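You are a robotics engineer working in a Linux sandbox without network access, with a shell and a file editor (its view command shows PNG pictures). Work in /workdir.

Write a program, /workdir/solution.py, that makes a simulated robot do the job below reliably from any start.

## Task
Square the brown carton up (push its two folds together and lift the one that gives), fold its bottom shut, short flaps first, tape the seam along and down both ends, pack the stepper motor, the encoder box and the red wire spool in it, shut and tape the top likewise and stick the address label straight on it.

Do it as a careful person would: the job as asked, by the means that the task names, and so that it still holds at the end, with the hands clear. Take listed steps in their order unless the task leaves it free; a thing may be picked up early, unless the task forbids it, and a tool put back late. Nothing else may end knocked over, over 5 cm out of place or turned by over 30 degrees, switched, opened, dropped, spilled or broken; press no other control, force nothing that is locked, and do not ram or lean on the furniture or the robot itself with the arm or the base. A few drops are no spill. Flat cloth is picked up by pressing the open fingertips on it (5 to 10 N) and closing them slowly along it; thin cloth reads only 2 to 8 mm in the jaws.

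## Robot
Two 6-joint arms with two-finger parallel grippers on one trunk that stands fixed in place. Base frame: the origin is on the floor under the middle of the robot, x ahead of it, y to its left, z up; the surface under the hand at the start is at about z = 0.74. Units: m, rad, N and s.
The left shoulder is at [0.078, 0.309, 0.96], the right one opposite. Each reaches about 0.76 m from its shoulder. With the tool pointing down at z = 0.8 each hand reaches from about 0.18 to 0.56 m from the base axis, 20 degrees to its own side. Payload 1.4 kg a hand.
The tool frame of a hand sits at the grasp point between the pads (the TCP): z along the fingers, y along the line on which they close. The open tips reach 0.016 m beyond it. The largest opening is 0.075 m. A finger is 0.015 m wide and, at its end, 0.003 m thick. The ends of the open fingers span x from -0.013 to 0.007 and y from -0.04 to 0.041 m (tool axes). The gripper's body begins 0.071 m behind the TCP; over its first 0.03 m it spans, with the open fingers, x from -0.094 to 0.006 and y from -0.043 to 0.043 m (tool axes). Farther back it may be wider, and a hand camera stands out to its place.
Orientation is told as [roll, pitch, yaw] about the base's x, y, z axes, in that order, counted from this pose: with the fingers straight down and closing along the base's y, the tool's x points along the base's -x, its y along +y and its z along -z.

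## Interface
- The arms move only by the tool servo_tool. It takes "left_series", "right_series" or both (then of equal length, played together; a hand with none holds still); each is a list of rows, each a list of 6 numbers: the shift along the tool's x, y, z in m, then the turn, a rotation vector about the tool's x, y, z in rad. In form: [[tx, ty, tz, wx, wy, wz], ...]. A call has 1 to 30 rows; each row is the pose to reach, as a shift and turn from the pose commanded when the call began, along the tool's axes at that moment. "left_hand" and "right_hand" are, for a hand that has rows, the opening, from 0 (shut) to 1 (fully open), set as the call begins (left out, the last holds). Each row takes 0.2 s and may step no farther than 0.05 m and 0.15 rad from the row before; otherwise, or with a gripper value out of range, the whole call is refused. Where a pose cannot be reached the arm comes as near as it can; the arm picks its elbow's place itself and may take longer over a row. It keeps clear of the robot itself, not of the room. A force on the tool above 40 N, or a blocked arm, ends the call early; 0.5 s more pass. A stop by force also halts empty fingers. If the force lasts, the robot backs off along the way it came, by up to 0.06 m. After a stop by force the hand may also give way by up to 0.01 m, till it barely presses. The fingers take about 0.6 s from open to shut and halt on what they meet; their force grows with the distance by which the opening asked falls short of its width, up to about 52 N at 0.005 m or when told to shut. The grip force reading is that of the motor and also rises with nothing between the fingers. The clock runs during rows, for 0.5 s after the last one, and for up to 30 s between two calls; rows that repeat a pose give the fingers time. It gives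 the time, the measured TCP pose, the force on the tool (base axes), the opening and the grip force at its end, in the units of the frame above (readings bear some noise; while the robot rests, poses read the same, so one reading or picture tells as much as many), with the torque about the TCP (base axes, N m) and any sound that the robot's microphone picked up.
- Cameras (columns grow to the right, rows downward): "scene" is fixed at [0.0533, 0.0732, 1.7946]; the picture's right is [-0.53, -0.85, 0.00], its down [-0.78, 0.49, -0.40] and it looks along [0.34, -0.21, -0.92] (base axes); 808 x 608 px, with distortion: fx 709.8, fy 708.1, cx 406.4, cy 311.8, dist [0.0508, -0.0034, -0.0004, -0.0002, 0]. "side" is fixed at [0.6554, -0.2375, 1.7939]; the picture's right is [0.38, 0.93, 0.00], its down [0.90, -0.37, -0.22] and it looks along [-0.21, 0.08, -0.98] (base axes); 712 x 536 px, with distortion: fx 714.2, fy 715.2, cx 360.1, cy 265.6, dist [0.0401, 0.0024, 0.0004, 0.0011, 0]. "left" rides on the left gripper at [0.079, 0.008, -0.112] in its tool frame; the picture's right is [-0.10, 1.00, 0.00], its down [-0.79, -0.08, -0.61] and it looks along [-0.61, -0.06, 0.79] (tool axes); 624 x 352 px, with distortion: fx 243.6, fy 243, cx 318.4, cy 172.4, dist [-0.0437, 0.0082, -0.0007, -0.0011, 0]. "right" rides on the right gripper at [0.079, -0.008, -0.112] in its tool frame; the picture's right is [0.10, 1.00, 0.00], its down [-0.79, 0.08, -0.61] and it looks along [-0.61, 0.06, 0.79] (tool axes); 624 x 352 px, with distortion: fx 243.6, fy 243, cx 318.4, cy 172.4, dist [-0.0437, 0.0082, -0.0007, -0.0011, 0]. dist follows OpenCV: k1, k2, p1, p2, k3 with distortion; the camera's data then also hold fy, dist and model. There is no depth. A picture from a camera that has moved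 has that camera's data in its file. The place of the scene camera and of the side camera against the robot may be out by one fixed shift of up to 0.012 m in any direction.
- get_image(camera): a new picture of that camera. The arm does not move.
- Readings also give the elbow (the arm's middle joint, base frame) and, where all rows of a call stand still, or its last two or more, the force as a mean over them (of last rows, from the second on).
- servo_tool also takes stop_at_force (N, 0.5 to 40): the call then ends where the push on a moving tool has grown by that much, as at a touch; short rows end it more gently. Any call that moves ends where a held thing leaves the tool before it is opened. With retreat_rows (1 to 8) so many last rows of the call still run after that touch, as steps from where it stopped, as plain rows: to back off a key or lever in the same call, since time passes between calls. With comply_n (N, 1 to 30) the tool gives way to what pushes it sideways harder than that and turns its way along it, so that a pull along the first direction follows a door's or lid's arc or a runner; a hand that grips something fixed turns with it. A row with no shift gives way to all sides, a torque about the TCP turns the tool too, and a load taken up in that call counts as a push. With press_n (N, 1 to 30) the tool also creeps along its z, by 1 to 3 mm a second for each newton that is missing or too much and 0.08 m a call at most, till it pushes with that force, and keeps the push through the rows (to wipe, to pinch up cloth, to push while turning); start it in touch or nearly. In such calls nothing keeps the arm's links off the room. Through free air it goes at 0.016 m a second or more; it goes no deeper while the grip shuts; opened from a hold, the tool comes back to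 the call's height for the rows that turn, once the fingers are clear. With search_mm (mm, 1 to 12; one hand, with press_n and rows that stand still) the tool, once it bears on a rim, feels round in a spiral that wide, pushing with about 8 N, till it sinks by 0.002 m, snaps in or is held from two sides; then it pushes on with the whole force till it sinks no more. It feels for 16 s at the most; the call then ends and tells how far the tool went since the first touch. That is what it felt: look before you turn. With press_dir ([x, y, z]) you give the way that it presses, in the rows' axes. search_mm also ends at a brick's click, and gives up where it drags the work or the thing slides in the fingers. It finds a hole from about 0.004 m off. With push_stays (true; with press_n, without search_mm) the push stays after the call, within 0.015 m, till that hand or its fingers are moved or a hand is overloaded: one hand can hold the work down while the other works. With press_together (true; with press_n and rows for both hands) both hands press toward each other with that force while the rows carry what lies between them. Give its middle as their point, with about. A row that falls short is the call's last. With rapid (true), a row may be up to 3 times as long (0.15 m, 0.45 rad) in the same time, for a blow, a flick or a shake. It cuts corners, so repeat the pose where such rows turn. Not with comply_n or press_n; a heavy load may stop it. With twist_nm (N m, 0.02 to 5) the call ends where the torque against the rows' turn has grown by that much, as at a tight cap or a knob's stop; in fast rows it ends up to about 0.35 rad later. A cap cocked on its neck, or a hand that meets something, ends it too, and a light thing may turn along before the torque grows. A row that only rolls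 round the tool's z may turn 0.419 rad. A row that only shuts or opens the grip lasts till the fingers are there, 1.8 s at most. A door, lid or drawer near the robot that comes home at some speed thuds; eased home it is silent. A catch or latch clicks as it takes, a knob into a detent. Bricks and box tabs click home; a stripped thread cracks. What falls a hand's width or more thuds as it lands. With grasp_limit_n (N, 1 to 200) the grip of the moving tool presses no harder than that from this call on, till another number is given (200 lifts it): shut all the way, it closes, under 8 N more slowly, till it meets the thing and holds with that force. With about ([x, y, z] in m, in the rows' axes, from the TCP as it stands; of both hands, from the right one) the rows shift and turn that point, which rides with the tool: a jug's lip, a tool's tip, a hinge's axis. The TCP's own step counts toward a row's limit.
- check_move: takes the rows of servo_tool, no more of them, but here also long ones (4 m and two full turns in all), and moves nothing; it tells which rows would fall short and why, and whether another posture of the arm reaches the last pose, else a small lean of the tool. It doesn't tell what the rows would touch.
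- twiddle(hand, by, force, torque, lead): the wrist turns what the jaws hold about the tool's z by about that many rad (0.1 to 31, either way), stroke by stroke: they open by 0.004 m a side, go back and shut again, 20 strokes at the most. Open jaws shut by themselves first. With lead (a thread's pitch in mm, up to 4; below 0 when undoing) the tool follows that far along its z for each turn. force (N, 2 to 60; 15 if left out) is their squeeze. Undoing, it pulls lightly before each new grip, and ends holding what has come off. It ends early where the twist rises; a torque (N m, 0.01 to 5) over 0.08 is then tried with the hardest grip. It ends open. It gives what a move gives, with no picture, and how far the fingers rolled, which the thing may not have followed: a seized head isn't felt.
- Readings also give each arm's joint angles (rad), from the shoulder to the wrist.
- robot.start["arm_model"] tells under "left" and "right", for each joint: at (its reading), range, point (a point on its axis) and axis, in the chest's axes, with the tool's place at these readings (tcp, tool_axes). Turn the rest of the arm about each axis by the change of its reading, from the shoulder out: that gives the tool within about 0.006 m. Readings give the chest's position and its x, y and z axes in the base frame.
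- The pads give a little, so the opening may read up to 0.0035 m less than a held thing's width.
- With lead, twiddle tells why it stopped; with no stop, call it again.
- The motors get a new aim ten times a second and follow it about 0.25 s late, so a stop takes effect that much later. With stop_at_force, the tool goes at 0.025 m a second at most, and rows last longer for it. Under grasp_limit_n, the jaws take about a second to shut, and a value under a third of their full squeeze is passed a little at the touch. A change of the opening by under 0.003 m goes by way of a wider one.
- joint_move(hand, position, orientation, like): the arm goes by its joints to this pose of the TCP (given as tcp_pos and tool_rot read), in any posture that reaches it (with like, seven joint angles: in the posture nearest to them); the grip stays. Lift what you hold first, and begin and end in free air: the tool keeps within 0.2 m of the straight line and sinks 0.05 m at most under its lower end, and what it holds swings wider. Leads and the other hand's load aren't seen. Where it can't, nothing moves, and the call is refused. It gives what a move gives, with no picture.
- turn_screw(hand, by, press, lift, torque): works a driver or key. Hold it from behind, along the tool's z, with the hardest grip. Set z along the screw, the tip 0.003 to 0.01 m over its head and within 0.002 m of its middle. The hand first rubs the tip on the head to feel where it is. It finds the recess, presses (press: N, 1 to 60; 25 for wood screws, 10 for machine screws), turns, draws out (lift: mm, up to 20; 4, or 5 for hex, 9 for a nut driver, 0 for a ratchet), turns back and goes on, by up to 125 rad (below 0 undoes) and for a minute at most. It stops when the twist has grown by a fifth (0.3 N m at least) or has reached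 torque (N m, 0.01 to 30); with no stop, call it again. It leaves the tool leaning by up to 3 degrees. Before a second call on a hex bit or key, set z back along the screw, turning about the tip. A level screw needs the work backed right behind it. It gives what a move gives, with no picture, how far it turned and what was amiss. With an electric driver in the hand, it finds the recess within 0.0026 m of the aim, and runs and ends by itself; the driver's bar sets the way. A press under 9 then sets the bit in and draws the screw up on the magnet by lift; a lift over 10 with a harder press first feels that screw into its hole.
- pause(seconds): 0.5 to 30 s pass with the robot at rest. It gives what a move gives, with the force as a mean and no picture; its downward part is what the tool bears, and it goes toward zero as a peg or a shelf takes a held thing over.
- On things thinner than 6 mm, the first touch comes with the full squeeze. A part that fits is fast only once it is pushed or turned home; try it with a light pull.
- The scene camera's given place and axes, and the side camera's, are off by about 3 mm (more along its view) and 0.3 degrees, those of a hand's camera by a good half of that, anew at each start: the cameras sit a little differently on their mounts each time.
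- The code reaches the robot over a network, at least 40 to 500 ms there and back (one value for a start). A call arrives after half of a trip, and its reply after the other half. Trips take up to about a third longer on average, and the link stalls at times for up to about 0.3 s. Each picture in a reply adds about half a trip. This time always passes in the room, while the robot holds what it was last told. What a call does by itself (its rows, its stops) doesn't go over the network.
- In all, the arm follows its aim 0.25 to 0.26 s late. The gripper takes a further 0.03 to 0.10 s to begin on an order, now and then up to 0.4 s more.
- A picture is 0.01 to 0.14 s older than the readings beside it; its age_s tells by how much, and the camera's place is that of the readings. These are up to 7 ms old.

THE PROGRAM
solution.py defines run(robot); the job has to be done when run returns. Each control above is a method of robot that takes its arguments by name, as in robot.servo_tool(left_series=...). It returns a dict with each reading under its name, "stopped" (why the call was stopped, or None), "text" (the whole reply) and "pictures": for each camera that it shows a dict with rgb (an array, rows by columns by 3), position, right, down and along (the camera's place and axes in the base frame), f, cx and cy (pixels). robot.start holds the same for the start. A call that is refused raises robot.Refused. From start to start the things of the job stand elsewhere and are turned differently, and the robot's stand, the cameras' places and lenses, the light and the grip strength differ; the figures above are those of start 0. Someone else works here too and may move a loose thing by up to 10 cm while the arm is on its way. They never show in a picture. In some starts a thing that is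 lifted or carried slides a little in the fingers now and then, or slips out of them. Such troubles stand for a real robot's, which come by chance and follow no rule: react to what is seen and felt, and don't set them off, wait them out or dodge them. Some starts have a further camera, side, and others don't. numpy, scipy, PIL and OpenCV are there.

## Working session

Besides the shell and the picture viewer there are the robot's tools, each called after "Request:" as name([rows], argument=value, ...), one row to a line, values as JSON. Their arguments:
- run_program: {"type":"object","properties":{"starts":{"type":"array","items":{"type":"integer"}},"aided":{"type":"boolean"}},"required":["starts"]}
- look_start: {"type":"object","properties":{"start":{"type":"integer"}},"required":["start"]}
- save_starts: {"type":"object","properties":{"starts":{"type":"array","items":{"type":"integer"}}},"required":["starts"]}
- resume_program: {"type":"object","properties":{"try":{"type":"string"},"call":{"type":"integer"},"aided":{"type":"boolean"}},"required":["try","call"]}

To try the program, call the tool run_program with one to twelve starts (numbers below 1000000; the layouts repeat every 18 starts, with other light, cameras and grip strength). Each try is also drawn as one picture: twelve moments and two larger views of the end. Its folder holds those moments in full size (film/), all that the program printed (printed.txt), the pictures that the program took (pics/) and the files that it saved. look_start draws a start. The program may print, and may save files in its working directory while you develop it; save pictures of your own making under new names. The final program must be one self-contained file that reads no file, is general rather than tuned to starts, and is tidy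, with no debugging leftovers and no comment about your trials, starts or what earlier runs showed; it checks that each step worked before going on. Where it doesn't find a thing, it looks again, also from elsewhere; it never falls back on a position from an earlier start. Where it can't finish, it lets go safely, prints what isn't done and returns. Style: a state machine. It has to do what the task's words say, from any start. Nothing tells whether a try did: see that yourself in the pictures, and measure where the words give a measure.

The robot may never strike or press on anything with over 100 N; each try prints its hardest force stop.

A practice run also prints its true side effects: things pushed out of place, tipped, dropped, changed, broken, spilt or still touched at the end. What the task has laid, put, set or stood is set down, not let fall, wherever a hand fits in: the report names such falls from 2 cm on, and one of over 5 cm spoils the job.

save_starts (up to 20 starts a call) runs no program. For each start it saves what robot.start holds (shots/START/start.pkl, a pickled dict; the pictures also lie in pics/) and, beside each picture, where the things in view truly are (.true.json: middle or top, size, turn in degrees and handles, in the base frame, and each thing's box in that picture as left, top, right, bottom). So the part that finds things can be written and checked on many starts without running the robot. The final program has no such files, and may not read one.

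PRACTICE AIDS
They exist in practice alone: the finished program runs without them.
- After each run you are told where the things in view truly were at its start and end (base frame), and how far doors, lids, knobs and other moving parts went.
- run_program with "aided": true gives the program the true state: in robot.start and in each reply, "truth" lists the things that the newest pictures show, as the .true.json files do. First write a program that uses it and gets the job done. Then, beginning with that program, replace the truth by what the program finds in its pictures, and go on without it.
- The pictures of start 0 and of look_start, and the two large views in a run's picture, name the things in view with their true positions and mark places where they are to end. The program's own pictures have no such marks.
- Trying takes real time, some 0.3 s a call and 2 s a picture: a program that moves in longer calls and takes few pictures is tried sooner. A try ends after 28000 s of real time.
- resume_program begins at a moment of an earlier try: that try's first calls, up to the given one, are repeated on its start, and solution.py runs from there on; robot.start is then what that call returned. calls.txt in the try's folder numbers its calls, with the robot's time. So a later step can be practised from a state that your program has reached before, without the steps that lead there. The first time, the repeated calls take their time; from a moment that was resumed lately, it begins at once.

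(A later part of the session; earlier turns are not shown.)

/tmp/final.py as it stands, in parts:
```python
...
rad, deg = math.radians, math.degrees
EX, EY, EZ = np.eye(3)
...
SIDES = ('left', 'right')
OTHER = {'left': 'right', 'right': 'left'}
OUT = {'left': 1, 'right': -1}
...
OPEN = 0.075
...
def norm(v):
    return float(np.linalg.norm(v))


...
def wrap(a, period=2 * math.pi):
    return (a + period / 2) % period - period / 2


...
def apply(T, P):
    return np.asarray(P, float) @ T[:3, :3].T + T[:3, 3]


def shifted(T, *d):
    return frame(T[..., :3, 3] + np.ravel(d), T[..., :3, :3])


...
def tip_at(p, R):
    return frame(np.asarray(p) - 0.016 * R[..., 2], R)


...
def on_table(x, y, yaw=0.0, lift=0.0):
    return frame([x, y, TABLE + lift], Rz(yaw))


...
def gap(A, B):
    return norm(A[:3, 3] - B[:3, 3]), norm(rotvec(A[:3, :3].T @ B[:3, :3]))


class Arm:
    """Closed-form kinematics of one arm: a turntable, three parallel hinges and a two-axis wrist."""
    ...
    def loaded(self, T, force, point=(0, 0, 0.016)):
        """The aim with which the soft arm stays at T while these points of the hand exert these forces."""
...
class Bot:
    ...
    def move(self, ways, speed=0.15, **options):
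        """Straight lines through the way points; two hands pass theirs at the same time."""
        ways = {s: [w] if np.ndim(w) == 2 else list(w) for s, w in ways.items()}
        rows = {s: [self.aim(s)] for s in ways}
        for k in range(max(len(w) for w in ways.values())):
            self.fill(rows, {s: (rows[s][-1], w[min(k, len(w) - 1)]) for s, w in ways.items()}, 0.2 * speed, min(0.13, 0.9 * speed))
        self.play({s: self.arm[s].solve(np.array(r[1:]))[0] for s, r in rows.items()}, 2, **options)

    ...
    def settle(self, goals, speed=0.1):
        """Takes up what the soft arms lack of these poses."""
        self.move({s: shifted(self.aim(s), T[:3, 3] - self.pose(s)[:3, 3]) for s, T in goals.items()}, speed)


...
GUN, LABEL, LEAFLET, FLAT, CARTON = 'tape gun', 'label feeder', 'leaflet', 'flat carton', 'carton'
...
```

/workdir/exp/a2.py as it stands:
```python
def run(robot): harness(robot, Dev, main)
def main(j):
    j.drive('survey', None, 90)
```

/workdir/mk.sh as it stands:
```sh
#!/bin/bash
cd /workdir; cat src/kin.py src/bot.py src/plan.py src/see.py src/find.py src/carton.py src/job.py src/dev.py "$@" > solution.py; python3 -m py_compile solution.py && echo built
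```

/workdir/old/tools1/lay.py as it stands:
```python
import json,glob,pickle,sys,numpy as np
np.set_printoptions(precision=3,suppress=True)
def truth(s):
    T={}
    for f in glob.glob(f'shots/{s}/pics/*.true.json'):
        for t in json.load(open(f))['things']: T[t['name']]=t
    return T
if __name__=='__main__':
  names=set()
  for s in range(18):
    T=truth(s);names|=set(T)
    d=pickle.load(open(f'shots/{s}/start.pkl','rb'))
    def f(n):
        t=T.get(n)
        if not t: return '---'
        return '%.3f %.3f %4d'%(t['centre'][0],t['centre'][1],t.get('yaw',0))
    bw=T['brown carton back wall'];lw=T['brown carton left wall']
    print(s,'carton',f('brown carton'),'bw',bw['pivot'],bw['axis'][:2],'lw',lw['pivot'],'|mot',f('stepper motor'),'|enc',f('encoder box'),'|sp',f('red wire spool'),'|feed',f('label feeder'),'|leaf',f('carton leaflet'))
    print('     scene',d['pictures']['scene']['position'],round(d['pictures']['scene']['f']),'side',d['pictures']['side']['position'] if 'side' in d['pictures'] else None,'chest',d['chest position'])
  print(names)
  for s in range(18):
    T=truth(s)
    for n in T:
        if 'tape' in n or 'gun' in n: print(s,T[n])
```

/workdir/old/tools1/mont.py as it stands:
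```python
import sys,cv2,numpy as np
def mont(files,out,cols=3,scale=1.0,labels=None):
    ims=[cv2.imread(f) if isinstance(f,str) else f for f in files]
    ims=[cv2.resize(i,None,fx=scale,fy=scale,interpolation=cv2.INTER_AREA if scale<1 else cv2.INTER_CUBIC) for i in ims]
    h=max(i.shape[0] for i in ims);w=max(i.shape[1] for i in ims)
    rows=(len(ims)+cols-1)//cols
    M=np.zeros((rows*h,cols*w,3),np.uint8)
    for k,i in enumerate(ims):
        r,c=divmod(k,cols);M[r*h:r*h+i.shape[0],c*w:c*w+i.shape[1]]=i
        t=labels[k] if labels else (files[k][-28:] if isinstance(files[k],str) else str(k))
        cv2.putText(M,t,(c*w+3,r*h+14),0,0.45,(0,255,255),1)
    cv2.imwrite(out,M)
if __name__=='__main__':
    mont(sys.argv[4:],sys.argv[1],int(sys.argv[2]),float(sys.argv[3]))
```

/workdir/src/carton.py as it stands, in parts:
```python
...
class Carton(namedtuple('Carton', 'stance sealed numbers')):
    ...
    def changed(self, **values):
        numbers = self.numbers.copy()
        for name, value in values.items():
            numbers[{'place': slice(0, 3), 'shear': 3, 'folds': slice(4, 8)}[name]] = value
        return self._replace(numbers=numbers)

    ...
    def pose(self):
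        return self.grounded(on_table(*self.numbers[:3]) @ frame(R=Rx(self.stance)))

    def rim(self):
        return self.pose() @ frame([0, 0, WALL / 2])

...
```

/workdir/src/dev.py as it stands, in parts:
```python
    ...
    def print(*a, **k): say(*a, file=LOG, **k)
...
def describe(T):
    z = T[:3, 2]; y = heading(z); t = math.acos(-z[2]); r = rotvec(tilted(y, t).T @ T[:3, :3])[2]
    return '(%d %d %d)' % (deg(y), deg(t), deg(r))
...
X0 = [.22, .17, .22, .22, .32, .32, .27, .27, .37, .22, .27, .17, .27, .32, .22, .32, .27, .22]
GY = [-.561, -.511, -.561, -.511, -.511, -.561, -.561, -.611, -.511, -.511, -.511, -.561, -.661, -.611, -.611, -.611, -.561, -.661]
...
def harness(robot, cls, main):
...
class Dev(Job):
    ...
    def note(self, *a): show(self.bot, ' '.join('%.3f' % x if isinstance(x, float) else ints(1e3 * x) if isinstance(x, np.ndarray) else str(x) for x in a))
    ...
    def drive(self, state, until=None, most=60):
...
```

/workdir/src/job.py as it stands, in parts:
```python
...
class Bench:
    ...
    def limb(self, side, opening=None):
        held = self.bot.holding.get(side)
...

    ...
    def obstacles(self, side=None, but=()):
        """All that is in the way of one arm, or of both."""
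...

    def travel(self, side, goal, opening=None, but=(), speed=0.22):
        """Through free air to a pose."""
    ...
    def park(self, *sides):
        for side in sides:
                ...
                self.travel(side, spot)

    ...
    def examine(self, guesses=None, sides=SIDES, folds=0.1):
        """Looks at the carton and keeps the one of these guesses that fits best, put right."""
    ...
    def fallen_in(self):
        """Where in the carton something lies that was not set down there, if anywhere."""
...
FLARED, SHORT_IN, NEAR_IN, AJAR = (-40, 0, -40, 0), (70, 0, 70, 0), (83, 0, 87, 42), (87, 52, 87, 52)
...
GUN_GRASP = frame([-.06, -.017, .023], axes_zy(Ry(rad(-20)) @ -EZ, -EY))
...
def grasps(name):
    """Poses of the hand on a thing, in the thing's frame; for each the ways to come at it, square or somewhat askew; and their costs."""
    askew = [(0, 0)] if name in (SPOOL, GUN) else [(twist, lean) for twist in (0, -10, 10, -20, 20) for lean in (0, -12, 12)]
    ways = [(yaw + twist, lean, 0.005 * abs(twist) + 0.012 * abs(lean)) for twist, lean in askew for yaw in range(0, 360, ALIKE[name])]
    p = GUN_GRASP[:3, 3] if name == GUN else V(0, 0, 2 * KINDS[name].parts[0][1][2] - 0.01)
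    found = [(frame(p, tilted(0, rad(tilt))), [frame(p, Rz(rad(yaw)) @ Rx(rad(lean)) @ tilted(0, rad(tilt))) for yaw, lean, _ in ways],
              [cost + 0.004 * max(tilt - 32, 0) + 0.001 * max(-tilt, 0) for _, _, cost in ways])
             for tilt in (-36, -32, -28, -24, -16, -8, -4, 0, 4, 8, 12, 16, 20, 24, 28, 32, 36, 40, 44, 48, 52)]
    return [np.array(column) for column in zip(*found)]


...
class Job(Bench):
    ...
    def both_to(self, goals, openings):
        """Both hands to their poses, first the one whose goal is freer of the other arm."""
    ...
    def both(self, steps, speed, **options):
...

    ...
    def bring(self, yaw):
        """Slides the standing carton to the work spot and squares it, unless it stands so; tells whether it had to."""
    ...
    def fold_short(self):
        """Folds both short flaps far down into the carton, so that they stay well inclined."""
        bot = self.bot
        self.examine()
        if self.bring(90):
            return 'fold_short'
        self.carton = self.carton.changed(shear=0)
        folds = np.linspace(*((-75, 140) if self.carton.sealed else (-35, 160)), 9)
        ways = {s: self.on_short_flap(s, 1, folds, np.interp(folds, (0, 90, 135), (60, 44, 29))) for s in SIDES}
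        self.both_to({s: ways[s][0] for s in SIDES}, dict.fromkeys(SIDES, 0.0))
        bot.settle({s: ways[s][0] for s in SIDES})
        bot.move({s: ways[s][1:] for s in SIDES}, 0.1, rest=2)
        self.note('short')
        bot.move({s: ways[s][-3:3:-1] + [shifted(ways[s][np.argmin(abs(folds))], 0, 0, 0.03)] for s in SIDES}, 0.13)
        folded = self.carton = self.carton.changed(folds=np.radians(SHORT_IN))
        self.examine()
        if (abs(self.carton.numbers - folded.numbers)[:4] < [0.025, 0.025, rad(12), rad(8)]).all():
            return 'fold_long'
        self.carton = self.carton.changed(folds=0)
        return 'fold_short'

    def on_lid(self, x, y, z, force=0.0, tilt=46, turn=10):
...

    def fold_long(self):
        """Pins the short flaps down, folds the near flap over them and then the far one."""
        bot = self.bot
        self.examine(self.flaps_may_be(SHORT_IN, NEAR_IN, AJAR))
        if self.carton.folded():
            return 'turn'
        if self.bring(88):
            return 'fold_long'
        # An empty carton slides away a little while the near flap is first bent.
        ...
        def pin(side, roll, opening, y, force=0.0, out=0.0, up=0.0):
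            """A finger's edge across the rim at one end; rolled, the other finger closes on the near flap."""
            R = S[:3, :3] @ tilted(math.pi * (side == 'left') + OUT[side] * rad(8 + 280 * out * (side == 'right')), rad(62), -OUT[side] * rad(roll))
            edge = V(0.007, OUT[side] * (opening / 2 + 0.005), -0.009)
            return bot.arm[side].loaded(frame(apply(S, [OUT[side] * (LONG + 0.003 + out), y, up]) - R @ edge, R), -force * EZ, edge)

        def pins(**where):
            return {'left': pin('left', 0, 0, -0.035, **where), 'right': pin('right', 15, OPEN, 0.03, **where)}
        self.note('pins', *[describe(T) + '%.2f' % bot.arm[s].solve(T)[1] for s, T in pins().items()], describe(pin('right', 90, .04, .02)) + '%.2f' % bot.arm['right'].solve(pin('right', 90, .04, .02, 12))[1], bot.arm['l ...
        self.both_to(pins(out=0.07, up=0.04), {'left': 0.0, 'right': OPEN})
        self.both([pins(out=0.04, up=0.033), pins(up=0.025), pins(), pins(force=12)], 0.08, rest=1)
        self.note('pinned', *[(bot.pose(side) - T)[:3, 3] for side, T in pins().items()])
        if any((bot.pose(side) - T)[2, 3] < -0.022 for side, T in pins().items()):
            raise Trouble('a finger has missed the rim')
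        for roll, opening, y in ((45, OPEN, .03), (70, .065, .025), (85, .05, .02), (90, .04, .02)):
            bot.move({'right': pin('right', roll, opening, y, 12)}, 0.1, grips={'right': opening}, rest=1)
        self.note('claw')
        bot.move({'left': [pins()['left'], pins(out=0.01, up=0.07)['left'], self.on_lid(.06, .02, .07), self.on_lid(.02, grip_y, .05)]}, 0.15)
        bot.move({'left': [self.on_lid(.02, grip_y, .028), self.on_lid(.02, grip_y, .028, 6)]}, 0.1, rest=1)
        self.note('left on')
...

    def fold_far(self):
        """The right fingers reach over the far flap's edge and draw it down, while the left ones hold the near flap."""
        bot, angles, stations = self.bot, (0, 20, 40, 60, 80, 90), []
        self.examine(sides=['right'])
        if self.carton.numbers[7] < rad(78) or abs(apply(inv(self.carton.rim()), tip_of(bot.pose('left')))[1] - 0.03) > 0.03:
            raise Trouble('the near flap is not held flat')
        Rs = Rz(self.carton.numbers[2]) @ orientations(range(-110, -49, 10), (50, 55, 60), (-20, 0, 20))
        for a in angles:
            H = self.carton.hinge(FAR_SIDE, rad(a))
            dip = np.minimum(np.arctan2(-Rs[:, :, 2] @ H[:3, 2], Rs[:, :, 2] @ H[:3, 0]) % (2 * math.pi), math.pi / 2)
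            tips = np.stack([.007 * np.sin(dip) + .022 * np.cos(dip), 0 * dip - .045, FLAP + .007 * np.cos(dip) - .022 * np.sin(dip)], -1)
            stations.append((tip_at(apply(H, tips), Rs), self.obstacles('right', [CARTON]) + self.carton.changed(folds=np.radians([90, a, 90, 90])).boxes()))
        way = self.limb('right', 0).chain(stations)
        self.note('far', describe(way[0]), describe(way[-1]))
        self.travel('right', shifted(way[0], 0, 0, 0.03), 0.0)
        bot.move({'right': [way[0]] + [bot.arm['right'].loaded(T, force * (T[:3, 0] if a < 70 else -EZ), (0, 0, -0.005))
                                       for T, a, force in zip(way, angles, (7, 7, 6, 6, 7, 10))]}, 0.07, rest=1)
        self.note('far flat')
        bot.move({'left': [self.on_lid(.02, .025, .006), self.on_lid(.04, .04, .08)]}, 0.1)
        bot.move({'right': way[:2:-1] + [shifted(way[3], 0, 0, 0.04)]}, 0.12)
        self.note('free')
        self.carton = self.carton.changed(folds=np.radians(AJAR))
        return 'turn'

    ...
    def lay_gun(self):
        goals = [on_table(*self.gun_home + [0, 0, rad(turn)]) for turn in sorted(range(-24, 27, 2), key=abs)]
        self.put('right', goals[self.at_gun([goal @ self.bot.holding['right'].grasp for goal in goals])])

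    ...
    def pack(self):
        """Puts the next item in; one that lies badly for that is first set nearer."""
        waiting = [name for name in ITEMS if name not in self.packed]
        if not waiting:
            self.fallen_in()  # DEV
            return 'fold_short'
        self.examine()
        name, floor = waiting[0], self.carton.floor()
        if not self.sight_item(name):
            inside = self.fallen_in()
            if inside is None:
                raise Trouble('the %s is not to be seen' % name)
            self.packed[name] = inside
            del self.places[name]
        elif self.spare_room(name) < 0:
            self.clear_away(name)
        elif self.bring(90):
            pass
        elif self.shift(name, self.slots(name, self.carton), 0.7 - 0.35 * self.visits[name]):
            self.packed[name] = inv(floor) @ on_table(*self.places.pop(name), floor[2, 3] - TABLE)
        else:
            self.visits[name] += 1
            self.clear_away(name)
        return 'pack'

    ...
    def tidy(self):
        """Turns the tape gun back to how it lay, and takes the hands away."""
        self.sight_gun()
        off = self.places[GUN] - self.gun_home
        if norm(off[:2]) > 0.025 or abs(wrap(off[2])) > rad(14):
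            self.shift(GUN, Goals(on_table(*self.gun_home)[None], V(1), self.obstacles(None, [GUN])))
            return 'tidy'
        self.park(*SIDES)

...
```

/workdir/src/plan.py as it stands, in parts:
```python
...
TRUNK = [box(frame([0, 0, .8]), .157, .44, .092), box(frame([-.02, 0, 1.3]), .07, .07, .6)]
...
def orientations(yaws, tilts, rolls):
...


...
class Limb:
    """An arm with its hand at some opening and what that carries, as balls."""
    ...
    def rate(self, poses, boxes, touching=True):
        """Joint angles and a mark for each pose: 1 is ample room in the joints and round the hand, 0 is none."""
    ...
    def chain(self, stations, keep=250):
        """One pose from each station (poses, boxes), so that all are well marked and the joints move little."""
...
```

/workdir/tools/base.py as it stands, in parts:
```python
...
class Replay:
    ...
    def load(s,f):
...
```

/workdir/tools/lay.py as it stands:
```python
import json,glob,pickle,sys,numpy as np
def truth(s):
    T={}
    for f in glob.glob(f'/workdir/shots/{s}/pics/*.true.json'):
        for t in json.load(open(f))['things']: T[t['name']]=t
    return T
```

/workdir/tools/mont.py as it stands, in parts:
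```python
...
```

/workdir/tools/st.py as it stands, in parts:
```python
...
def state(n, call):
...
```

```bash
cd /workdir && sed -n 408,447p src/job.py; grep -n "GUN:" -A6 src/find.py | head -30; sed -n 1,121p src/plan.py | grep -n "def rate" -A28
```

```text
        return self.shift(name, Goals(goals, np.minimum(marks + 0.7 - marks.max(), 0.7) * 2 - 0.7, self.obstacles(None, [name])), least)

    def slots(self, name, carton):
        """Where in the carton an item may go: the first two at the ends, the last between them."""
        floor, half = carton.floor(), KINDS[name].parts[0][1]
        inside = carton.boxes() + [box(floor @ P @ T, *size) for item, P in self.packed.items() for T, size in KINDS[item].parts]
        yaws, room = ((0,), 0.02) if name == SPOOL else (range(-20, 21, 10), 0.007)
        girth = drum(frame([0, 0, 0.025]), half[0], 0) if name == SPOOL else solid(frame([0, 0, 0.025]), *half[:2], 0)
        end, middle, options = LONG - half[0] - room - 0.002, (0, 0.008, 0.016, 0.024), []
        for xs in {MOTOR: ([end], [-end], middle), ENCODER: ([-end], [end], middle), SPOOL: (middle, [end], [-end])}[name]:
            goals = np.array([floor @ frame([x, y, 0], Rz(rad(yaw))) for x in xs for y in (0, -0.012, 0.012) for yaw in yaws])
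            options.append((goals, V(*[distances(apply(goal, girth), inside).min() / room for goal in goals])))
        goals, marks = max(options, key=lambda option: min(option[1].max(), 0.5))
        return Goals(goals, marks, self.obstacles(None, [name, CARTON, FLAT]) + inside, WALL + FLAP + 0.025, floor[:3, 3])

    def endings(self, side, name, goals):
        """For each grasp of the thing, the best of the goals and its mark."""
        places = np.concatenate([goals.poses @ frame(R=Rz(rad(yaw))) for yaw in range(0, 360, ALIKE[name])])
        limb, poses = self.limb(side, WIDTH[name] + 0.014), places[:, None] @ grasps(name)[0]
        own = np.resize(goals.marks, len(places))[:, None]
        marks = np.minimum(own, 0.9) * np.ones(poses.shape[:2])
        for z in np.linspace(0, goals.height, 1 + round(goals.height / 0.05)):
            ok = marks > -0.5
            marks[ok] = np.minimum(marks[ok], limb.rate(self.raised(side, poses[ok], z, goals.middle), goals.boxes, False)[1])
        marks += 0.01 * own
        return places[marks.argmax(0)], marks.max(0)

    def choose_grasp(self, side, name, place, endings, boxes, ways=None):
        """The grasp with which the hand has most room, both in taking the thing from this place and in putting it down."""
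        held, approach, cost = grasps(name)
        poses, cost = on_table(*place) @ approach[:, :ways], cost[:, :ways]
        limb = self.limb(side, OPEN)
        q, first = limb.rate(poses, boxes, False)
        for z in (0.035, 0.07):
            first = np.minimum(first, limb.rate(self.raised(side, poses, z), boxes, False)[1])
        mark = np.minimum(first.reshape(cost.shape), endings[1][:, None]) - cost + 0.05 * np.minimum(first, 0.7).reshape(cost.shape)
        far = ((q - self.bot.angles(side)) ** 2).sum(1).reshape(cost.shape)
        best = np.unravel_index((mark - 0.008 * far).argmax(), mark.shape)
        return Grasp(poses[best], held[best[0]], endings[0][best[0]], mark[best])

116:    GUN: Kind([part(.036, .009, .029, .05, .05, .029), part(-.088, -.017, .029, .066, .011, .016), part(.115, -.035, .029, .04, .028, .029)],
117-              [(like_red, .055, .036, .009, .03, .03, .02), (like_red, .04, -.088, -.017, .066, .011, .015)], range(-180, 180, 4), .3),
118-    LABEL: Kind([part(-.037, 0, .037, .06, .059, .037), part(0, 0, .075, .0475, .031, .001)],
119-                [(like_paper, .075, 0, 0, .0475, .031, .02), (like_dark, .075, -.073, 0, .022, .058, 0), (like_dark, .04, -.037, 0, .058, .058, .04)],
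120-                range(90, 271, 5), .25),
121-    LEAFLET: Kind([part(.135, 0, .11, .04, .21, .163, lean=.63)],
122-                  [(like_print, 0, .03, 0, .03, .21, .025), (like_brown, .05, .04, 0, .03, .19, .02)], range(-30, 31, 3), .08),
--
139:    if name == GUN:
140-        return [drum(T @ frame([.036, .009, .053]), .037, .002), solids(boxes_of(name, place))[1]]
141-    if name == SPOOL:
142-        return [drum(T @ frame([0, 0, .019]), .026, .019)]
143-    if name == MOTOR:
144-        return [np.concatenate([solid(T @ frame([0, 0, .02]), *half, .02) for half in ((.021, .017), (.017, .021))])]
145-    return solids(boxes_of(name, place))[name == LABEL:]
--
148:LIKENESS = {FLAT: like_card, GUN: like_red, LABEL: like_paper, ENCODER: like_thing, SPOOL: like_thing, MOTOR: like_thing}
149-
150-
151-def model_of(name, place, spread=0.012):
152-    return Model(lambda p: outline_of(name, p), LIKENESS[name], place, [spread, spread, 0.3 if name in ITEMS else 0.08])
153-
154-
--
227:        if name == GUN:
228-            free &= (MAP[..., 1] > places[name][1]) & (MAP[..., 0] < front + 0.6)
229-        if name == LEAFLET:
230-            free &= (MAP - places[name][:2]) @ level(places[name][2])[:2] < 0.03
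231-    names = [name for name in places if name != LEAFLET]
232-    fit = eyes.fit(views, [model_of(name, places[name]) for name in names], (14, 10, 8, 6, 4, 3))
69:    def rate(self, poses, boxes, touching=True):
70-        """Joint angles and a mark for each pose: 1 is ample room in the joints and round the hand, 0 is none."""
71-        q, room = self.arm.solve(np.reshape(poses, (-1, 4, 4)))
72-        mark = np.minimum(room / 0.3, 1)
73-        ok = mark > -0.5
74-        if ok.any() and boxes:
75-            free = self.clearance(q[ok], boxes) / self.room
76-            mark[ok] = np.minimum(mark[ok], free[:, ~self.tips if touching else slice(None)].min(1))
77-        return q, mark
78-
79-    def chain(self, stations, keep=250):
80-        """One pose from each station (poses, boxes), so that all are well marked and the joints move little."""
81-        cost, chains, before = V(0), [[]], None
82-        for poses, boxes in stations:
83-            q, mark = self.rate(poses, boxes)
84-            own = 3 * (1 - mark) ** 2
85-            top = np.argsort(own, kind='stable')[:max(keep, np.sum(mark > 0.6))]
86-            total = cost[:, None] + (np.zeros(len(top)) if before is None else ((before[:, None] - q[top]) ** 2).sum(-1))
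87-            chains = [chains[j] + [poses[i]] for i, j in zip(top, total.argmin(0))]
88-            cost, before = total.min(0) + own[top], q[top]
89-        return chains[int(cost.argmin())]
90-
91-    def route(self, start, goal, boxes):
92-        """Sets of joint angles that lead from start to goal well clear of the obstacles."""
93-        ends = np.minimum(self.clearance(np.array([start, goal]), boxes), 0.03)
94-
95-        def cost(a, b):
96-            a, b = np.broadcast_arrays(a, b)
97-            q = a[..., None, :] + np.linspace(0, 1, 12)[:, None] * (b - a)[..., None, :]
```

```bash
cd /workdir && cat > tools/gy.py <<'E'
exec(open('/workdir/tools/base.py').read())
import re
# true gun yaw/pos at each tidy step and gun marks
for run in sys.argv[1:]:
  for d in sorted(glob.glob('/workdir/runs/%s_start*'%run)):
    st=pickle.load(open(d+'/state.pkl','rb')); L=open(d+'/log.txt').read().split('\n'); s=int(d.split('start')[-1]); row='%s L%d '%(s,s%18)
    for l in L:
        m=re.match(r'#(\d+) gun \(\) (\S+) (\d+)',l)
        if m: row+=' m%s/%d'%(m[2][:4],sorted(range(-24,27,2),key=abs)[int(m[3])])
        m=re.match(r'#(\d+) fit tape gun',l)
        if m:
            g=st['log'][int(m[1])]['truth'].get('red tape gun')
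            if g: row+=' (%d,%d,%d)'%(1e3*(g['centre'][0]-X0[s%18]-.224),1e3*(g['centre'][1]-GY[s%18]),g['yaw']-10)
        if 'take right tape gun' in l: row+=' TAKE'+l.split('tape gun')[1].split('|')[0]
        if 'not gripped' in l and 'gun' in l: row+=' NG'
    print(row)
E
python3 tools/gy.py 050 052; sed -n 329,337p runs/052_start134/log.txt | cut -c1-220
```

```text
11 L11  (0,0,0) m1.00/0 m1.00/0 (19,-11,0) m1.00/0 m1.00/0 (21,-3,-1) m1.00/2 m1.00/0 (17,-8,0) m1.00/2 m1.00/0 (18,-7,0) m1.00/0 m1.00/0 (22,-10,0)
12 L12  (0,0,0) m0.86/4 m0.68/4 (12,-12,5) m0.36/0 m0.70/4
13 L13  (0,0,0) m0.97/10 m0.61/10 (12,-7,11) m0.46/0 m0.61/10 (14,-3,10) m0.43/2 m0.61/10 (14,-7,10)
14 L14  (0,0,0) m1.00/2 m1.00/2 (14,-9,2) m1.00/0 m1.00/2 (17,-9,2)
15 L15  (0,0,0) m0.91/10 m0.64/10 (11,-7,11) m0.49/0 m0.64/10 (13,-9,12)
16 L16  (0,0,0) m1.00/8 (-14,8,10) m1.00/0 m1.00/10 (12,-5,9) m1.00/2 m1.00/10 (16,-3,9)
17 L17  (0,0,0) m1.00/0 m1.00/0 (13,-7,3) m1.00/0 m1.00/0 (13,-7,2)
7 L7  (0,0,0) m1.00/6 m1.00/6 (12,-11,6) m1.00/0 m1.00/6 (16,-10,8) m1.00/0 m1.00/6 (14,-9,5)
8 L8  (0,0,0) m0.58/22 m0.48/22 (20,3,21) m0.30/2 m0.48/22 (10,9,21) m0.48/2 m0.48/22 (7,9,20) (7,9,20) TAKE (31 32 0) (10 32 0) 0.945  (13,-10,1)
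9 L9  (0,0,0) m1.00/8 m1.00/8 (18,-8,8) m1.00/2 m1.00/8 (22,-9,9)
126 L0  (0,0,0) m1.00/6 m1.00/6 (17,-8,5) m1.00/0 (-1,-16,7) m1.00/0 m1.00/6 (10,-7,5) m1.00/0 m1.00/6 (17,-8,6) m1.00/0 m1.00/6 (19,-8,5) m1.00/0 m1.00/6 (18,-6,5) m1.00/0 m1.00/6
127 L1  (0,0,0) m1.00/4 m1.00/4 (16,-8,3) m1.00/2 m1.00/4 (31,-3,3) (31,-3,3) TAKE (0 0 -13) (0 0 -9) 0.945  (15,-4,-1)
128 L2  (0,0,0) m1.00/6 m1.00/6 (10,-6,5) m1.00/0 m1.00/6 (13,-5,6)
129 L3  (0,0,0) m1.00/10 m1.00/10 (18,-4,10) m1.00/2 m1.00/10 (18,-6,10)
130 L4  (0,0,0) m0.82/18 m0.79/20
132 L6  (0,0,0) m1.00/10 m1.00/10 (11,-5,9) m1.00/2 m1.00/10
134 L8  (0,0,0) m0.57/22 m0.55/22 (3,5,22) m0.59/0 m0.55/22 (-19,24,21) (-19,24,21) TAKE (32 19 0) (11 19 0) 0.945  NG (-20,25,22) (-20,25,22) TAKE (32 24 0) (11 24 0) 0.945  (2,-23,3)
135 L9  (0,0,0) m1.00/8 m1.00/10 (17,-7,10) m1.00/0 (90,236,-143) (90,236,-143) (90,236,-143) (90,236,-143) (90,236,-143) (90,236,-143) (90,236,-143) (90,236,-143) (90,236,-143) (90,236,-143) (90,236,-143) (90,236,-143) (90,236,-143) (90,236,-143) (90,236,-143)
137 L11  (0,0,0) m1.00/0 m1.00/0 (21,-5,0) m1.00/2 m1.00/0
138 L12  (0,0,0) m0.98/4 m0.78/2 (9,-5,3) m0.65/2 m0.81/2 (9,-7,3)
139 L13  (0,0,0) m0.86/10 m0.52/10 (20,-9,11) m0.22/-2 (36,84,101) (36,84,101) (36,84,101) (36,84,101) (36,84,101) (36,84,101) (36,84,101) (36,84,101) (36,84,101) (36,84,101) (36,84,101) (36,84,101) (36,84,101) (36,84,101) (36,84,101) (36,84,101) (36,84,101) (36,84,101) (36,84,101) (36,84,101) (36,84,101)
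142 L16  (0,0,0) m1.00/10 m1.00/10 (11,-5,10) m1.00/2 m1.00/10 (14,-3,10)
#576 gripped 0.022 5,-4,17 |r 550,-533,766 lag -8,5,-14 F -5,4,3 |C521,-107,787 y-51 t90 bb:90 bt:89 fb:90 ft:90 lb:89 rb:89 rt:89 rw:89 
tidy: the tape gun was not gripped
#578 RECOVER |r 542,-529,814 lag 1,-1,2 F -14,8,-2 |C521,-107,787 y-51 t90 bb:90 bt:89 fb:90 ft:90 lt:89 rb:89 rt:89 rw:89 
== #581 t=1268 tidy
#583 fit tape gun share 0.70 err 11,1,0 
#585 fit tape gun share 0.92 err 13,1,1 
#585 take right tape gun (32 24 0) (11 24 0) 0.945 |r 519,-530,868 lag 0,0,-1 F -3,3,-1 |=
#591 gripped 0.022 0,-1,-1 |r 551,-529,747 lag 0,2,2 F 4,-3,-1 |C521,-107,787 y-51 t90 bb:90 bt:89 fb:90 ft:90 lb:89 rb:89 rt:89 rw:89 
#596 put 0.022 -1,-1,9 |r 550,-540,756 lag 15,-1,8 F -17,8,-3 |C521,-107,787 y-51 t90 bb:90 bt:89 fb:90 ft:90 rb:89 rt:89 rw:89 
```

```bash
cd /workdir && ls runs/053_start206/pics/*.png | tail -24 | xargs -n1 basename | tr '\n' ' '; tail -75 runs/053_start206/calls.txt | awk '{printf "%s:%s:%s ", $1,$2,substr($4,1,1)}'; python3 tools/mont.py v/a.png 4 0.55 $(ls runs/053_start206/pics/*right.png | tail -16)
```

```text
559_left.png 561_right.png 564_right.png 573_left.png 616_left.png 618_right.png 620_left.png 622_right.png 626_left.png 637_right.png 650_left.png 652_right.png 665_left.png 667_right.png 669_left.png 671_right.png 674_right.png 687_right.png 689_right.png 691_right.png 693_right.png 696_right.png 698_right.png 700_right.png 570:1221.1:s 571:1222.2:s 572:1224.0:s 573:1225.7:s 574:1226.6:s 575:1228.1:s 576:1228.9:s 577:1230.8:s 578:1233.5:s 579:1236.3:s 580:1236.5:g 581:1239.4:s 582:1243.5:s 583:1244.5:s 584:1248.8:s 585:1251.3:s 586:1253.6:s 587:1254.7:s 588:1256.3:s 589:1259.0:s 590:1260.7:s 591:1262.5:s 592:1264.1:s 593:1264.2:g 594:1266.4:s 595:1266.5:g 596:1271.9:s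 597:1274.2:s 598:1276.1:s 599:1277.2:s 600:1282.5:s 601:1287.8:s 602:1293.2:s 603:1298.6:s 604:1304.4:s 605:1305.4:s 606:1309.2:s 607:1309.4:g 608:1311.7:s 609:1311.8:g 610:1315.3:s 611:1315.5:g 612:1318.0:s 613:1318.2:g 614:1322.8:s 615:1324.6:s 616:1324.7:g 617:1326.0:s 618:1327.3:s 619:1328.5:s 620:1329.5:s 621:1330.8:s 622:1332.9:s 623:1334.5:s 624:1336.2:s 625:1337.7:s 626:1338.8:s 627:1341.1:s 628:1343.9:s 629:1344.1:g 630:1346.8:s 631:1346.9:g 632:1348.2:s 633:1348.3:g 634:1349.5:s 635:1349.7:g 636:1350.8:s 637:1351.0:g 638:1352.2:s 639:1352.3:g 640:1353.5:s 641:1353.7:g 642:1355.3:s 643:1356.6:s 644:1359.3:s 
```

View /workdir/v/a.png

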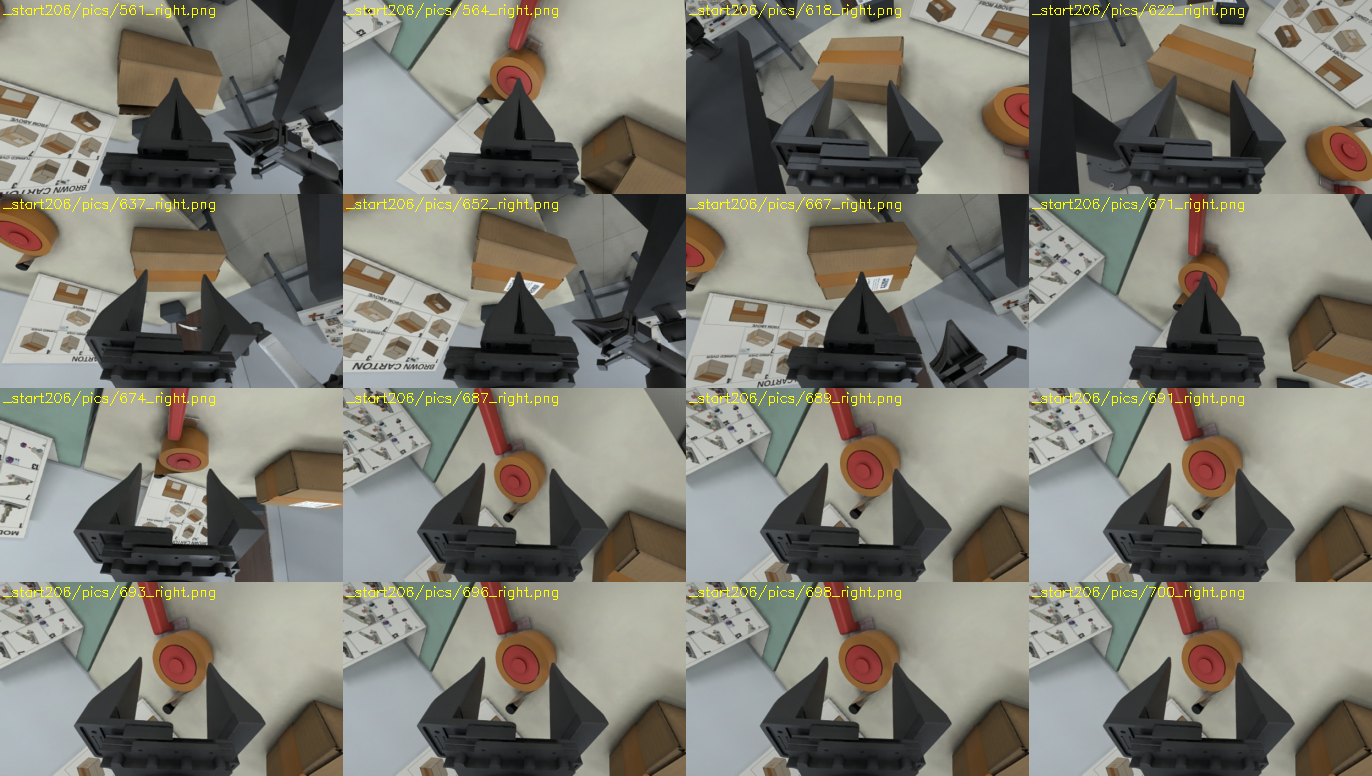

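```bash
cd /workdir && ./mk.sh exp/a2.py && cat > tools/g1.py <<'E'
exec(open('/workdir/tools/base.py').read())
st=pickle.load(open('/workdir/runs/052_start134/state.pkl','rb'))
arm=Arm(st['start'],'right'); limb=Limb(arm,OPEN)
for dx,dy in ((0,0),(-.02,0),(.02,0),(0,.02),(0,-.02),(-.015,.015),(-.015,-.015)):
    row=[]
    for turn in (0,8,12,16,20,24):
        T=on_table(.594+dx,-.511+dy,rad(10+turn))@GUN_GRASP
        r=[limb.rate(shifted(T,0,0,z),TRUNK) for z in (0,.06)]
        row.append('%d:%.2f/%.2f'%(turn,r[0][1][0],r[1][1][0]))
    print(dx,dy,*row, np.degrees(r[1][0][0]).round())
E
python3 tools/g1.py
```

```text
built
0 0 0:-1.16/-1.16 8:-0.60/-0.60 12:-0.33/-0.33 16:-0.05/-0.05 20:0.21/0.21 24:0.48/0.48 [-37.  65.  47.  62. -19. 110.]
-0.02 0 0:-1.08/-1.08 8:-0.52/-0.52 12:-0.24/-0.24 16:0.03/0.03 20:0.30/0.30 24:0.56/0.56 [-39.  60.  57.  57. -19. 108.]
0.02 0 0:-1.24/-1.24 8:-0.68/-0.68 12:-0.41/-0.41 16:-0.13/-0.13 20:0.13/0.13 24:0.40/0.20 [-36.  73.  31.  69. -19. 111.]
0 0.02 0:-1.28/-1.28 8:-0.72/-0.72 12:-0.44/-0.44 16:-0.17/-0.17 20:0.10/0.10 24:0.37/0.37 [-35.  60.  55.  57. -19. 112.]
0 -0.02 0:-1.04/-1.04 8:-0.49/-0.49 12:-0.21/-0.21 16:0.05/0.05 20:0.32/0.32 24:0.58/0.44 [-39.  71.  34.  69. -19. 108.]
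-0.015 0.015 0:-1.19/-1.19 8:-0.63/-0.63 12:-0.35/-0.35 16:-0.08/-0.08 20:0.19/0.19 24:0.45/0.45 [-37.  58.  60.  55. -19. 110.]
-0.015 -0.015 0:-1.01/-1.01 8:-0.45/-0.45 12:-0.18/-0.18 16:0.09/0.09 20:0.36/0.36 24:0.62/0.62 [-40.  64.  48.  62. -19. 107.]
```

```bash
cd /workdir && cp src/job.py old/job_053.py && grep -n "def orientations" -A4 src/*.py && grep -n "def tilted" -A4 src/*.py && python3 - <<'E'
p='src/job.py'; s=open(p).read()
def rep(a,b):
    global s
    assert s.count(a)==1,(a,s.count(a)); s=s.replace(a,b)
rep('''        bot.move({s: ways[s][1:] for s in SIDES}, 0.1, rest=2)
        self.note('short')
        bot.move({s: ways[s][-3:3:-1] + [shifted(ways[s][np.argmin(abs(folds))], 0, 0, 0.03)] for s in SIDES}, 0.13)
        folded = self.carton = self.carton.changed(folds=np.radians(SHORT_IN))
        self.examine()
        if (abs(self.carton.numbers - folded.numbers)[:4] < [0.025, 0.025, rad(12), rad(8)]).all():
            return 'fold_long'
        self.carton = self.carton.changed(folds=0)
        return 'fold_short'
''','''        upright, halfway, before = np.argmin(abs(folds)), np.argmin(abs(folds - 60)), self.carton
        bot.move({s: ways[s][1:halfway + 1] for s in SIDES}, 0.1)
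        self.note('half', *[gap(bot.pose(s), ways[s][halfway])[0] for s in SIDES])
        jammed = any(gap(bot.pose(s), ways[s][halfway])[0] > 0.042 for s in SIDES)
        if not jammed:
            bot.move({s: ways[s][halfway + 1:] + ways[s][-1:] for s in SIDES}, 0.1, rest=2)
        self.note('short')
        bot.move({s: (ways[s][upright:upright + 1] if jammed else ways[s][-3:3:-1]) + [shifted(ways[s][upright - jammed], 0, 0, 0.03)] for s in SIDES}, 0.13)
        self.examine([before.changed(folds=np.radians([left, 0, right, 0])) for left in (70, -10) for right in (70, -10)])
        if jammed or min(self.carton.numbers[4::2]) < rad(40):
            return 'spread'
        return 'fold_long' if (abs(self.carton.numbers - before.numbers)[:4] < [0.025, 0.025, rad(12), rad(8)]).all() else 'fold_short'

    def spread(self):
        """Bends the long flaps a little outward: if one leans in, it bars the way of the short ones."""
        bot, ways = self.bot, {}
        self.examine()
        if self.bring(90):
            return 'spread'
        S, boxes = self.carton.rim(), self.obstacles(None, [CARTON])
        for side in SIDES:
            Rs = S[:3, :3] @ orientations(range(-40, 41, 10) + np.array(180 * (side == 'left')), (20, 26, 32, 38, 44), (0,))
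            stations = [(tip_at(apply(S, [0.035 * OUT[side], y * OUT[side], z]), Rs), boxes + self.carton.boxes() * (y < 0.05))
                        for y, z in ((.04, .11), (.04, .058), (.075, .058), (.103, .052))]
            ways[side] = self.limb(side, 0).chain(stations)
            self.note(side, describe(ways[side][0]), describe(ways[side][-1]), self.limb(side, 0).rate(np.array(ways[side][:2]), self.obstacles(None))[1], self.limb(side, 0).rate(np.array(ways[side]), TRUNK)[1])
        self.both_to({s: ways[s][0] for s in SIDES}, dict.fromkeys(SIDES, 0.0))
        bot.settle({s: ways[s][0] for s in SIDES})
        bot.move({s: ways[s][1:3] + [bot.arm[s].loaded(ways[s][3], 3 * OUT[s] * S[:3, 1])] for s in SIDES}, 0.08, rest=2)
        self.note('spread')
        bot.move({s: ways[s][2::-1] for s in SIDES}, 0.13)
        self.examined = None
        return 'fold_short'
''')
rep('''        def pins(**where):
            return {'left': pin('left', 0, 0, -0.035, **where), 'right': pin('right', 15, OPEN, 0.03, **where)}''',
'''        def pins(y=0.03, **where):
            return {'left': pin('left', 0, 0, -0.035, **where), 'right': pin('right', 15, OPEN, y, **where)}''')
rep('''        self.both_to(pins(out=0.07, up=0.04), {'left': 0.0, 'right': OPEN})
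        self.both([pins(out=0.04, up=0.033), pins(up=0.025), pins(), pins(force=12)], 0.08, rest=1)
''','''        self.both_to(pins(0.045, out=0.07, up=0.04), {'left': 0.0, 'right': OPEN})
        bot.settle(pins(0.045, out=0.07, up=0.04))
        self.note('before')
        self.both([pins(0.045, out=0.04, up=0.033), pins(0.04, up=0.025)], 0.08)
        self.note('over')
        self.both([pins(), pins(force=12)], 0.08, rest=1)
''')
rep('''        bot, angles, stations = self.bot, (0, 20, 40, 60, 80, 90), []
        self.examine(sides=['right'])
''','''        bot, stations = self.bot, []
        self.examine(sides=['right'])
        angles = min(deg(self.carton.numbers[5]), 0), 20, 40, 60, 80, 90
''')
rep('''        goals = [on_table(*self.gun_home + [0, 0, rad(turn)]) for turn in sorted(range(-24, 27, 2), key=abs)]
''','''        goals = [on_table(*self.gun_home + [-0.012, 0, rad(turn)]) for turn in sorted(range(-18, 19, 2), key=abs)]
''')
rep("if norm(off[:2]) > 0.025 or abs(wrap(off[2])) > rad(14):","if norm(off[:2]) > 0.034 or abs(wrap(off[2])) > rad(24):")
rep("p = GUN_GRASP[:3, 3] if name == GUN","p = GUN_GRASP[:3, 3] - 0.012 * EX if name == GUN")
rep("            self.fallen_in()  # DEV\n","")
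open(p,'w').write(s)
E
grep -n "^deg\|deg =\|def deg" src/*.py; sed -n 1,12p tools/sim.py | cut -c1-400; cat tools/all.sh; cat exp/a3.py | head -30
```

```text
src/plan.py:35:def orientations(yaws, tilts, rolls):
src/plan.py-36-    return np.array([tilted(rad(y), rad(t), rad(r)) for y in yaws for t in tilts for r in rolls])
src/plan.py-37-
src/plan.py-38-
src/plan.py-39-ANY_WAY = orientations(range(-180, 180, 15), range(10, 81, 10), range(-180, 180, 20))
src/kin.py:98:def tilted(yaw, tilt, roll=0.0):
src/kin.py-99-    """Tool axes that point `tilt` out of the vertical towards the heading `yaw`."""
src/kin.py-100-    return Rz(yaw) @ Ry(-tilt) @ R_DOWN @ Rz(roll)
src/kin.py-101-
src/kin.py-102-
src/base0.py:25:deg = math.degrees
src/kin.py:12:rad, deg = math.radians, math.degrees
# kinematic stand-in for the robot: checks that a script runs
_s=open('/workdir/solution.py').read()
for _m in ('a finger has missed','the near flap has not','the fingertips have','the carton has slipped','the near flap is not', 'the flaps do not','the %s was not gr','the %s could not be set'): _s=_s.replace("raise Trouble('"+_m,"str('"+_m)
exec(compile(_s,'/workdir/solution.py','exec'))
import json
sys.path.insert(0,'/workdir/tools')
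from lay import truth as _truth
class Sim:
    W=0
    class Refused(Exception): pass
    def __init__(s,n):
        s.start=pickle.load(open(f'/workdir/shots/{n}/start.pkl','rb')); s.start['truth']=list(_truth(n).values()); s.now=dict(s.start); s.arm={k:Arm(s.start,k) for k in SIDES}
#!/bin/bash
cd /workdir; a=${@:-$(seq 0 17)}; echo $a | tr ' ' '\n' | xargs -P2 -I{} sh -c "python3 tools/sim.py {} > /tmp/sim{}.txt 2>&1"
for n in $a; do grep -v "^tap\|^real\|File \"\|Traceback" /tmp/sim$n.txt | sed 's/== #.*//' | tr '\n' ' ' | sed 's/--- start//; s/take //g; s/red wire //g; s/stepper //g; s/ box//g; s/  */ /g' | cut -c1-${W:-300}; echo; done | grep .
FAULTS = {126: dict(pin=1), 127: {MOTOR: (0, -.125), 'slot': -.02, 'pin': 1}, 128: {ENCODER: (.175, 0)}, 129: {MOTOR: (.02, -.088)}, 130: {SPOOL: (.05, .12)},
          132: {ENCODER: (.02, 0)}, 134: {'yaw': 22, SPOOL: (.17, .03)}, 135: dict(gun=.55), 137: {ENCODER: (.03, .09)}, 139: dict(yaw=-22, gun=.9)}.get(START, {})
class Faulty(Dev):
    TROUBLES = 8
    def drop(self, side):
        self.bot.grip({side: OPEN}, 4, grasp_limit_n=200); self.bot.grip({side: 0}, 5); print('FAULT dropped'); raise Trouble('dropped on purpose')
    def put(self, side, goal, height=0.06, middle=None):
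        name, grasp = self.bot.holding[side]
        if middle is not None and name in FAULTS:
            T = self.raised(side, goal @ grasp, height, middle); p = apply(self.carton.rim(), [*FAULTS.pop(name), 0])
            self.travel(side, frame([*p[:2], T[2, 3]], T[:3, :3]), speed=.16); self.drop(side)
        if middle is not None and name == SPOOL and 'slot' in FAULTS:
            print('FAULT slot'); goal = shifted(goal, FAULTS.pop('slot') * self.carton.rim()[:3, 0])
        return Dev.put(self, side, goal, height, middle)
    def find_from_above(self, side, name, T):
        Dev.find_from_above(self, side, name, T)
        if name == MOTOR and 'yaw' in FAULTS and self.carton: print('FAULT yaw'); self.places[name] = self.places[name] + [0, 0, rad(FAULTS.pop('yaw'))]
    def pin_label(self, tips, x):
        if FAULTS.pop('pin', 0): print('FAULT pin'); return 0
        return Dev.pin_label(self, tips, x)
    def tape(self):
        if 'gun' in FAULTS and self.carton.sealed:
            f = FAULTS.pop('gun'); self.examine([self.carton], ['left']); play = self.bot.play
            self.bot.play = lambda paths, *a, **k: play({s: p[:int(f * len(p))] for s, p in paths.items()}, *a, **k)
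            try: self.travel('right', gun_at(self.carton.rim(), V(-LONG - RIDE - .05, 0, -.038), 86) @ self.bot.holding['right'].grasp, speed=.16)
            finally: self.bot.play = play
            self.drop('right')
        return Dev.tape(self)
def run(robot): harness(robot, Faulty, main)
def main(j):
```

```bash
cd /workdir && cat > exp/a4.py <<'E'
_old = open('/workdir/old/job_053.py').read()
_old = _old[_old.index('    def fold_long(self):'):_old.index('    def fold_far(self):')]
exec('class Old(Dev):\n' + _old)
LEAN = {212: 1, 213: -1, 9: 1, 12: 1, 8: -1}.get(START if START >= 0 else int(sys.argv[1]))
class Faulty(Old if START in (200, 203, 209) else Dev):
    TROUBLES = 6; done = False
    def fold_short(self):
        if LEAN and self.carton.sealed and not self.done:
            self.done = True; self.examine(); S = self.carton.rim(); side = 'left' if LEAN > 0 else 'right'; self.park(OTHER[side])
            Rs = S[:3, :3] @ orientations(range(-40, 41, 10) + np.array(180 * (side == 'left')), (20, 26, 32, 38, 44), (0,))
            way = self.limb(side, 0).chain([(tip_at(apply(S, [0.03 * OUT[side], y * LEAN, z]), Rs), self.obstacles(None, [CARTON])) for y, z in ((.11, .11), (.11, .06), (.085, .06), (.05, .055))])
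            self.travel(side, way[0], 0.0); self.bot.settle({side: way[0]}); self.bot.move({side: way[1:]}, .1, rest=2); self.note('FAULT lean')
            self.bot.move({side: way[2::-1]}, .13); self.note('leaned'); self.examined = None
            if START < 0: return 'spread'
        return super().fold_short()
def run(robot): harness(robot, Faulty, main)
def main(j):
    j.drive('survey', None, 90)
E
./mk.sh exp/a4.py; sed -n 12,60p tools/sim.py | cut -c1-260
```

```text
built
        s.start=pickle.load(open(f'/workdir/shots/{n}/start.pkl','rb')); s.start['truth']=list(_truth(n).values()); s.now=dict(s.start); s.arm={k:Arm(s.start,k) for k in SIDES}
        s.T={k:frame(s.start[k+'_tcp_pos'],Rotation.from_euler('xyz',s.start[k+'_tool_rot']).as_matrix()@R_DOWN) for k in SIDES}
        s.K={k:inv(s.T[k])@View(k,s.start['pictures'][k]).told for k in SIDES}
    def servo_tool(s,**a):
        s.now=dict(s.now); s.now['stopped']=None; s.now['text']=''
        for k in SIDES:
            if k+'_series' not in a: continue
            P=[s.T[k]]+[s.T[k]@frame(r[:3],rot(r[3:])) for r in a[k+'_series']]
            for A,B in zip(P,P[1:]):
                d,w=gap(A,B)
                if d>.05 or w>.15: raise s.Refused('step %.3f %.3f'%(d,w))
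            s.T[k]=P[-1]; q=s.arm[k].solve(P[-1])[0]; j=np.zeros(7); j[Arm.JOINTS]=q*s.arm[k].sign+[0,0,0,0,math.pi/2,0]
            s.now.update({k+'_tcp_pos':P[-1][:3,3],k+'_tool_rot':Rotation.from_matrix(P[-1][:3,:3]@R_DOWN).as_euler('xyz'),k+'_joint angles':j}); n=len(P)-1
            if k+'_hand' in a: s.now[k+'_finger_gap']=max(a[k+'_hand']*.075, Sim.W*('grasp_limit_n' in a))
        s.now['t']+=.2*n+.8; return s.now
    def get_image(s,camera):
        p=dict(s.start['pictures'][camera])
        if camera in SIDES: K=s.T[camera]@s.K[camera]; p.update(position=K[:3,3],right=K[:3,0],down=K[:3,1],along=K[:3,2])
        return dict(text='',stopped=None,pictures={camera:p})

SIM=True
_w=Arm.within
def _within(s,q):
    r=_w(s,q); f=sys._getframe(1)
    if f.f_code.co_name=='play' and abs(r-q).max()>.03:
        g=f.f_back.f_back; print('CLAMP %s:%d %.2f;'%(g.f_code.co_name,g.f_lineno,abs(r-q).max()),end=' ')
    return r
Arm.within=_within
def stock(eyes,views):
    T=layout(START); P={k:v for k,v in true_places(eyes.bot).items() if k!=CARTON}; x0,gy=X0[START%18],GY[START%18]
    P[LEAFLET]=V(x0+.41,gy+.3,0)
    if 'carton leaflet' in T: t=T['carton leaflet']; y=rad(t['yaw']+90); P[LEAFLET]=V(*(t['centre'][:2]-.0965*level(y)[:2]),y)
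    return P,x0,gy+.79
take_stock=stock
Dev.locate=lambda s,n,v:0.0
Dev.track=lambda s,*a,**k:True
Dev.shoot=lambda s,c:None
Dev.note=lambda s,*a:print(' ',*['%.2f'%x if isinstance(x,float) else x for x in a if not isinstance(x,np.ndarray)],end=';') if any(isinstance(x,str) and '(' in x for x in a) else None
if os.path.exists('/workdir/tools/simx.py'): exec(open('/workdir/tools/simx.py').read())
if __name__=='__main__':
    for n in sys.argv[1:]:
        os.chdir('/tmp'); print('--- start',n); START=int(n); run(Sim(int(n)))
```

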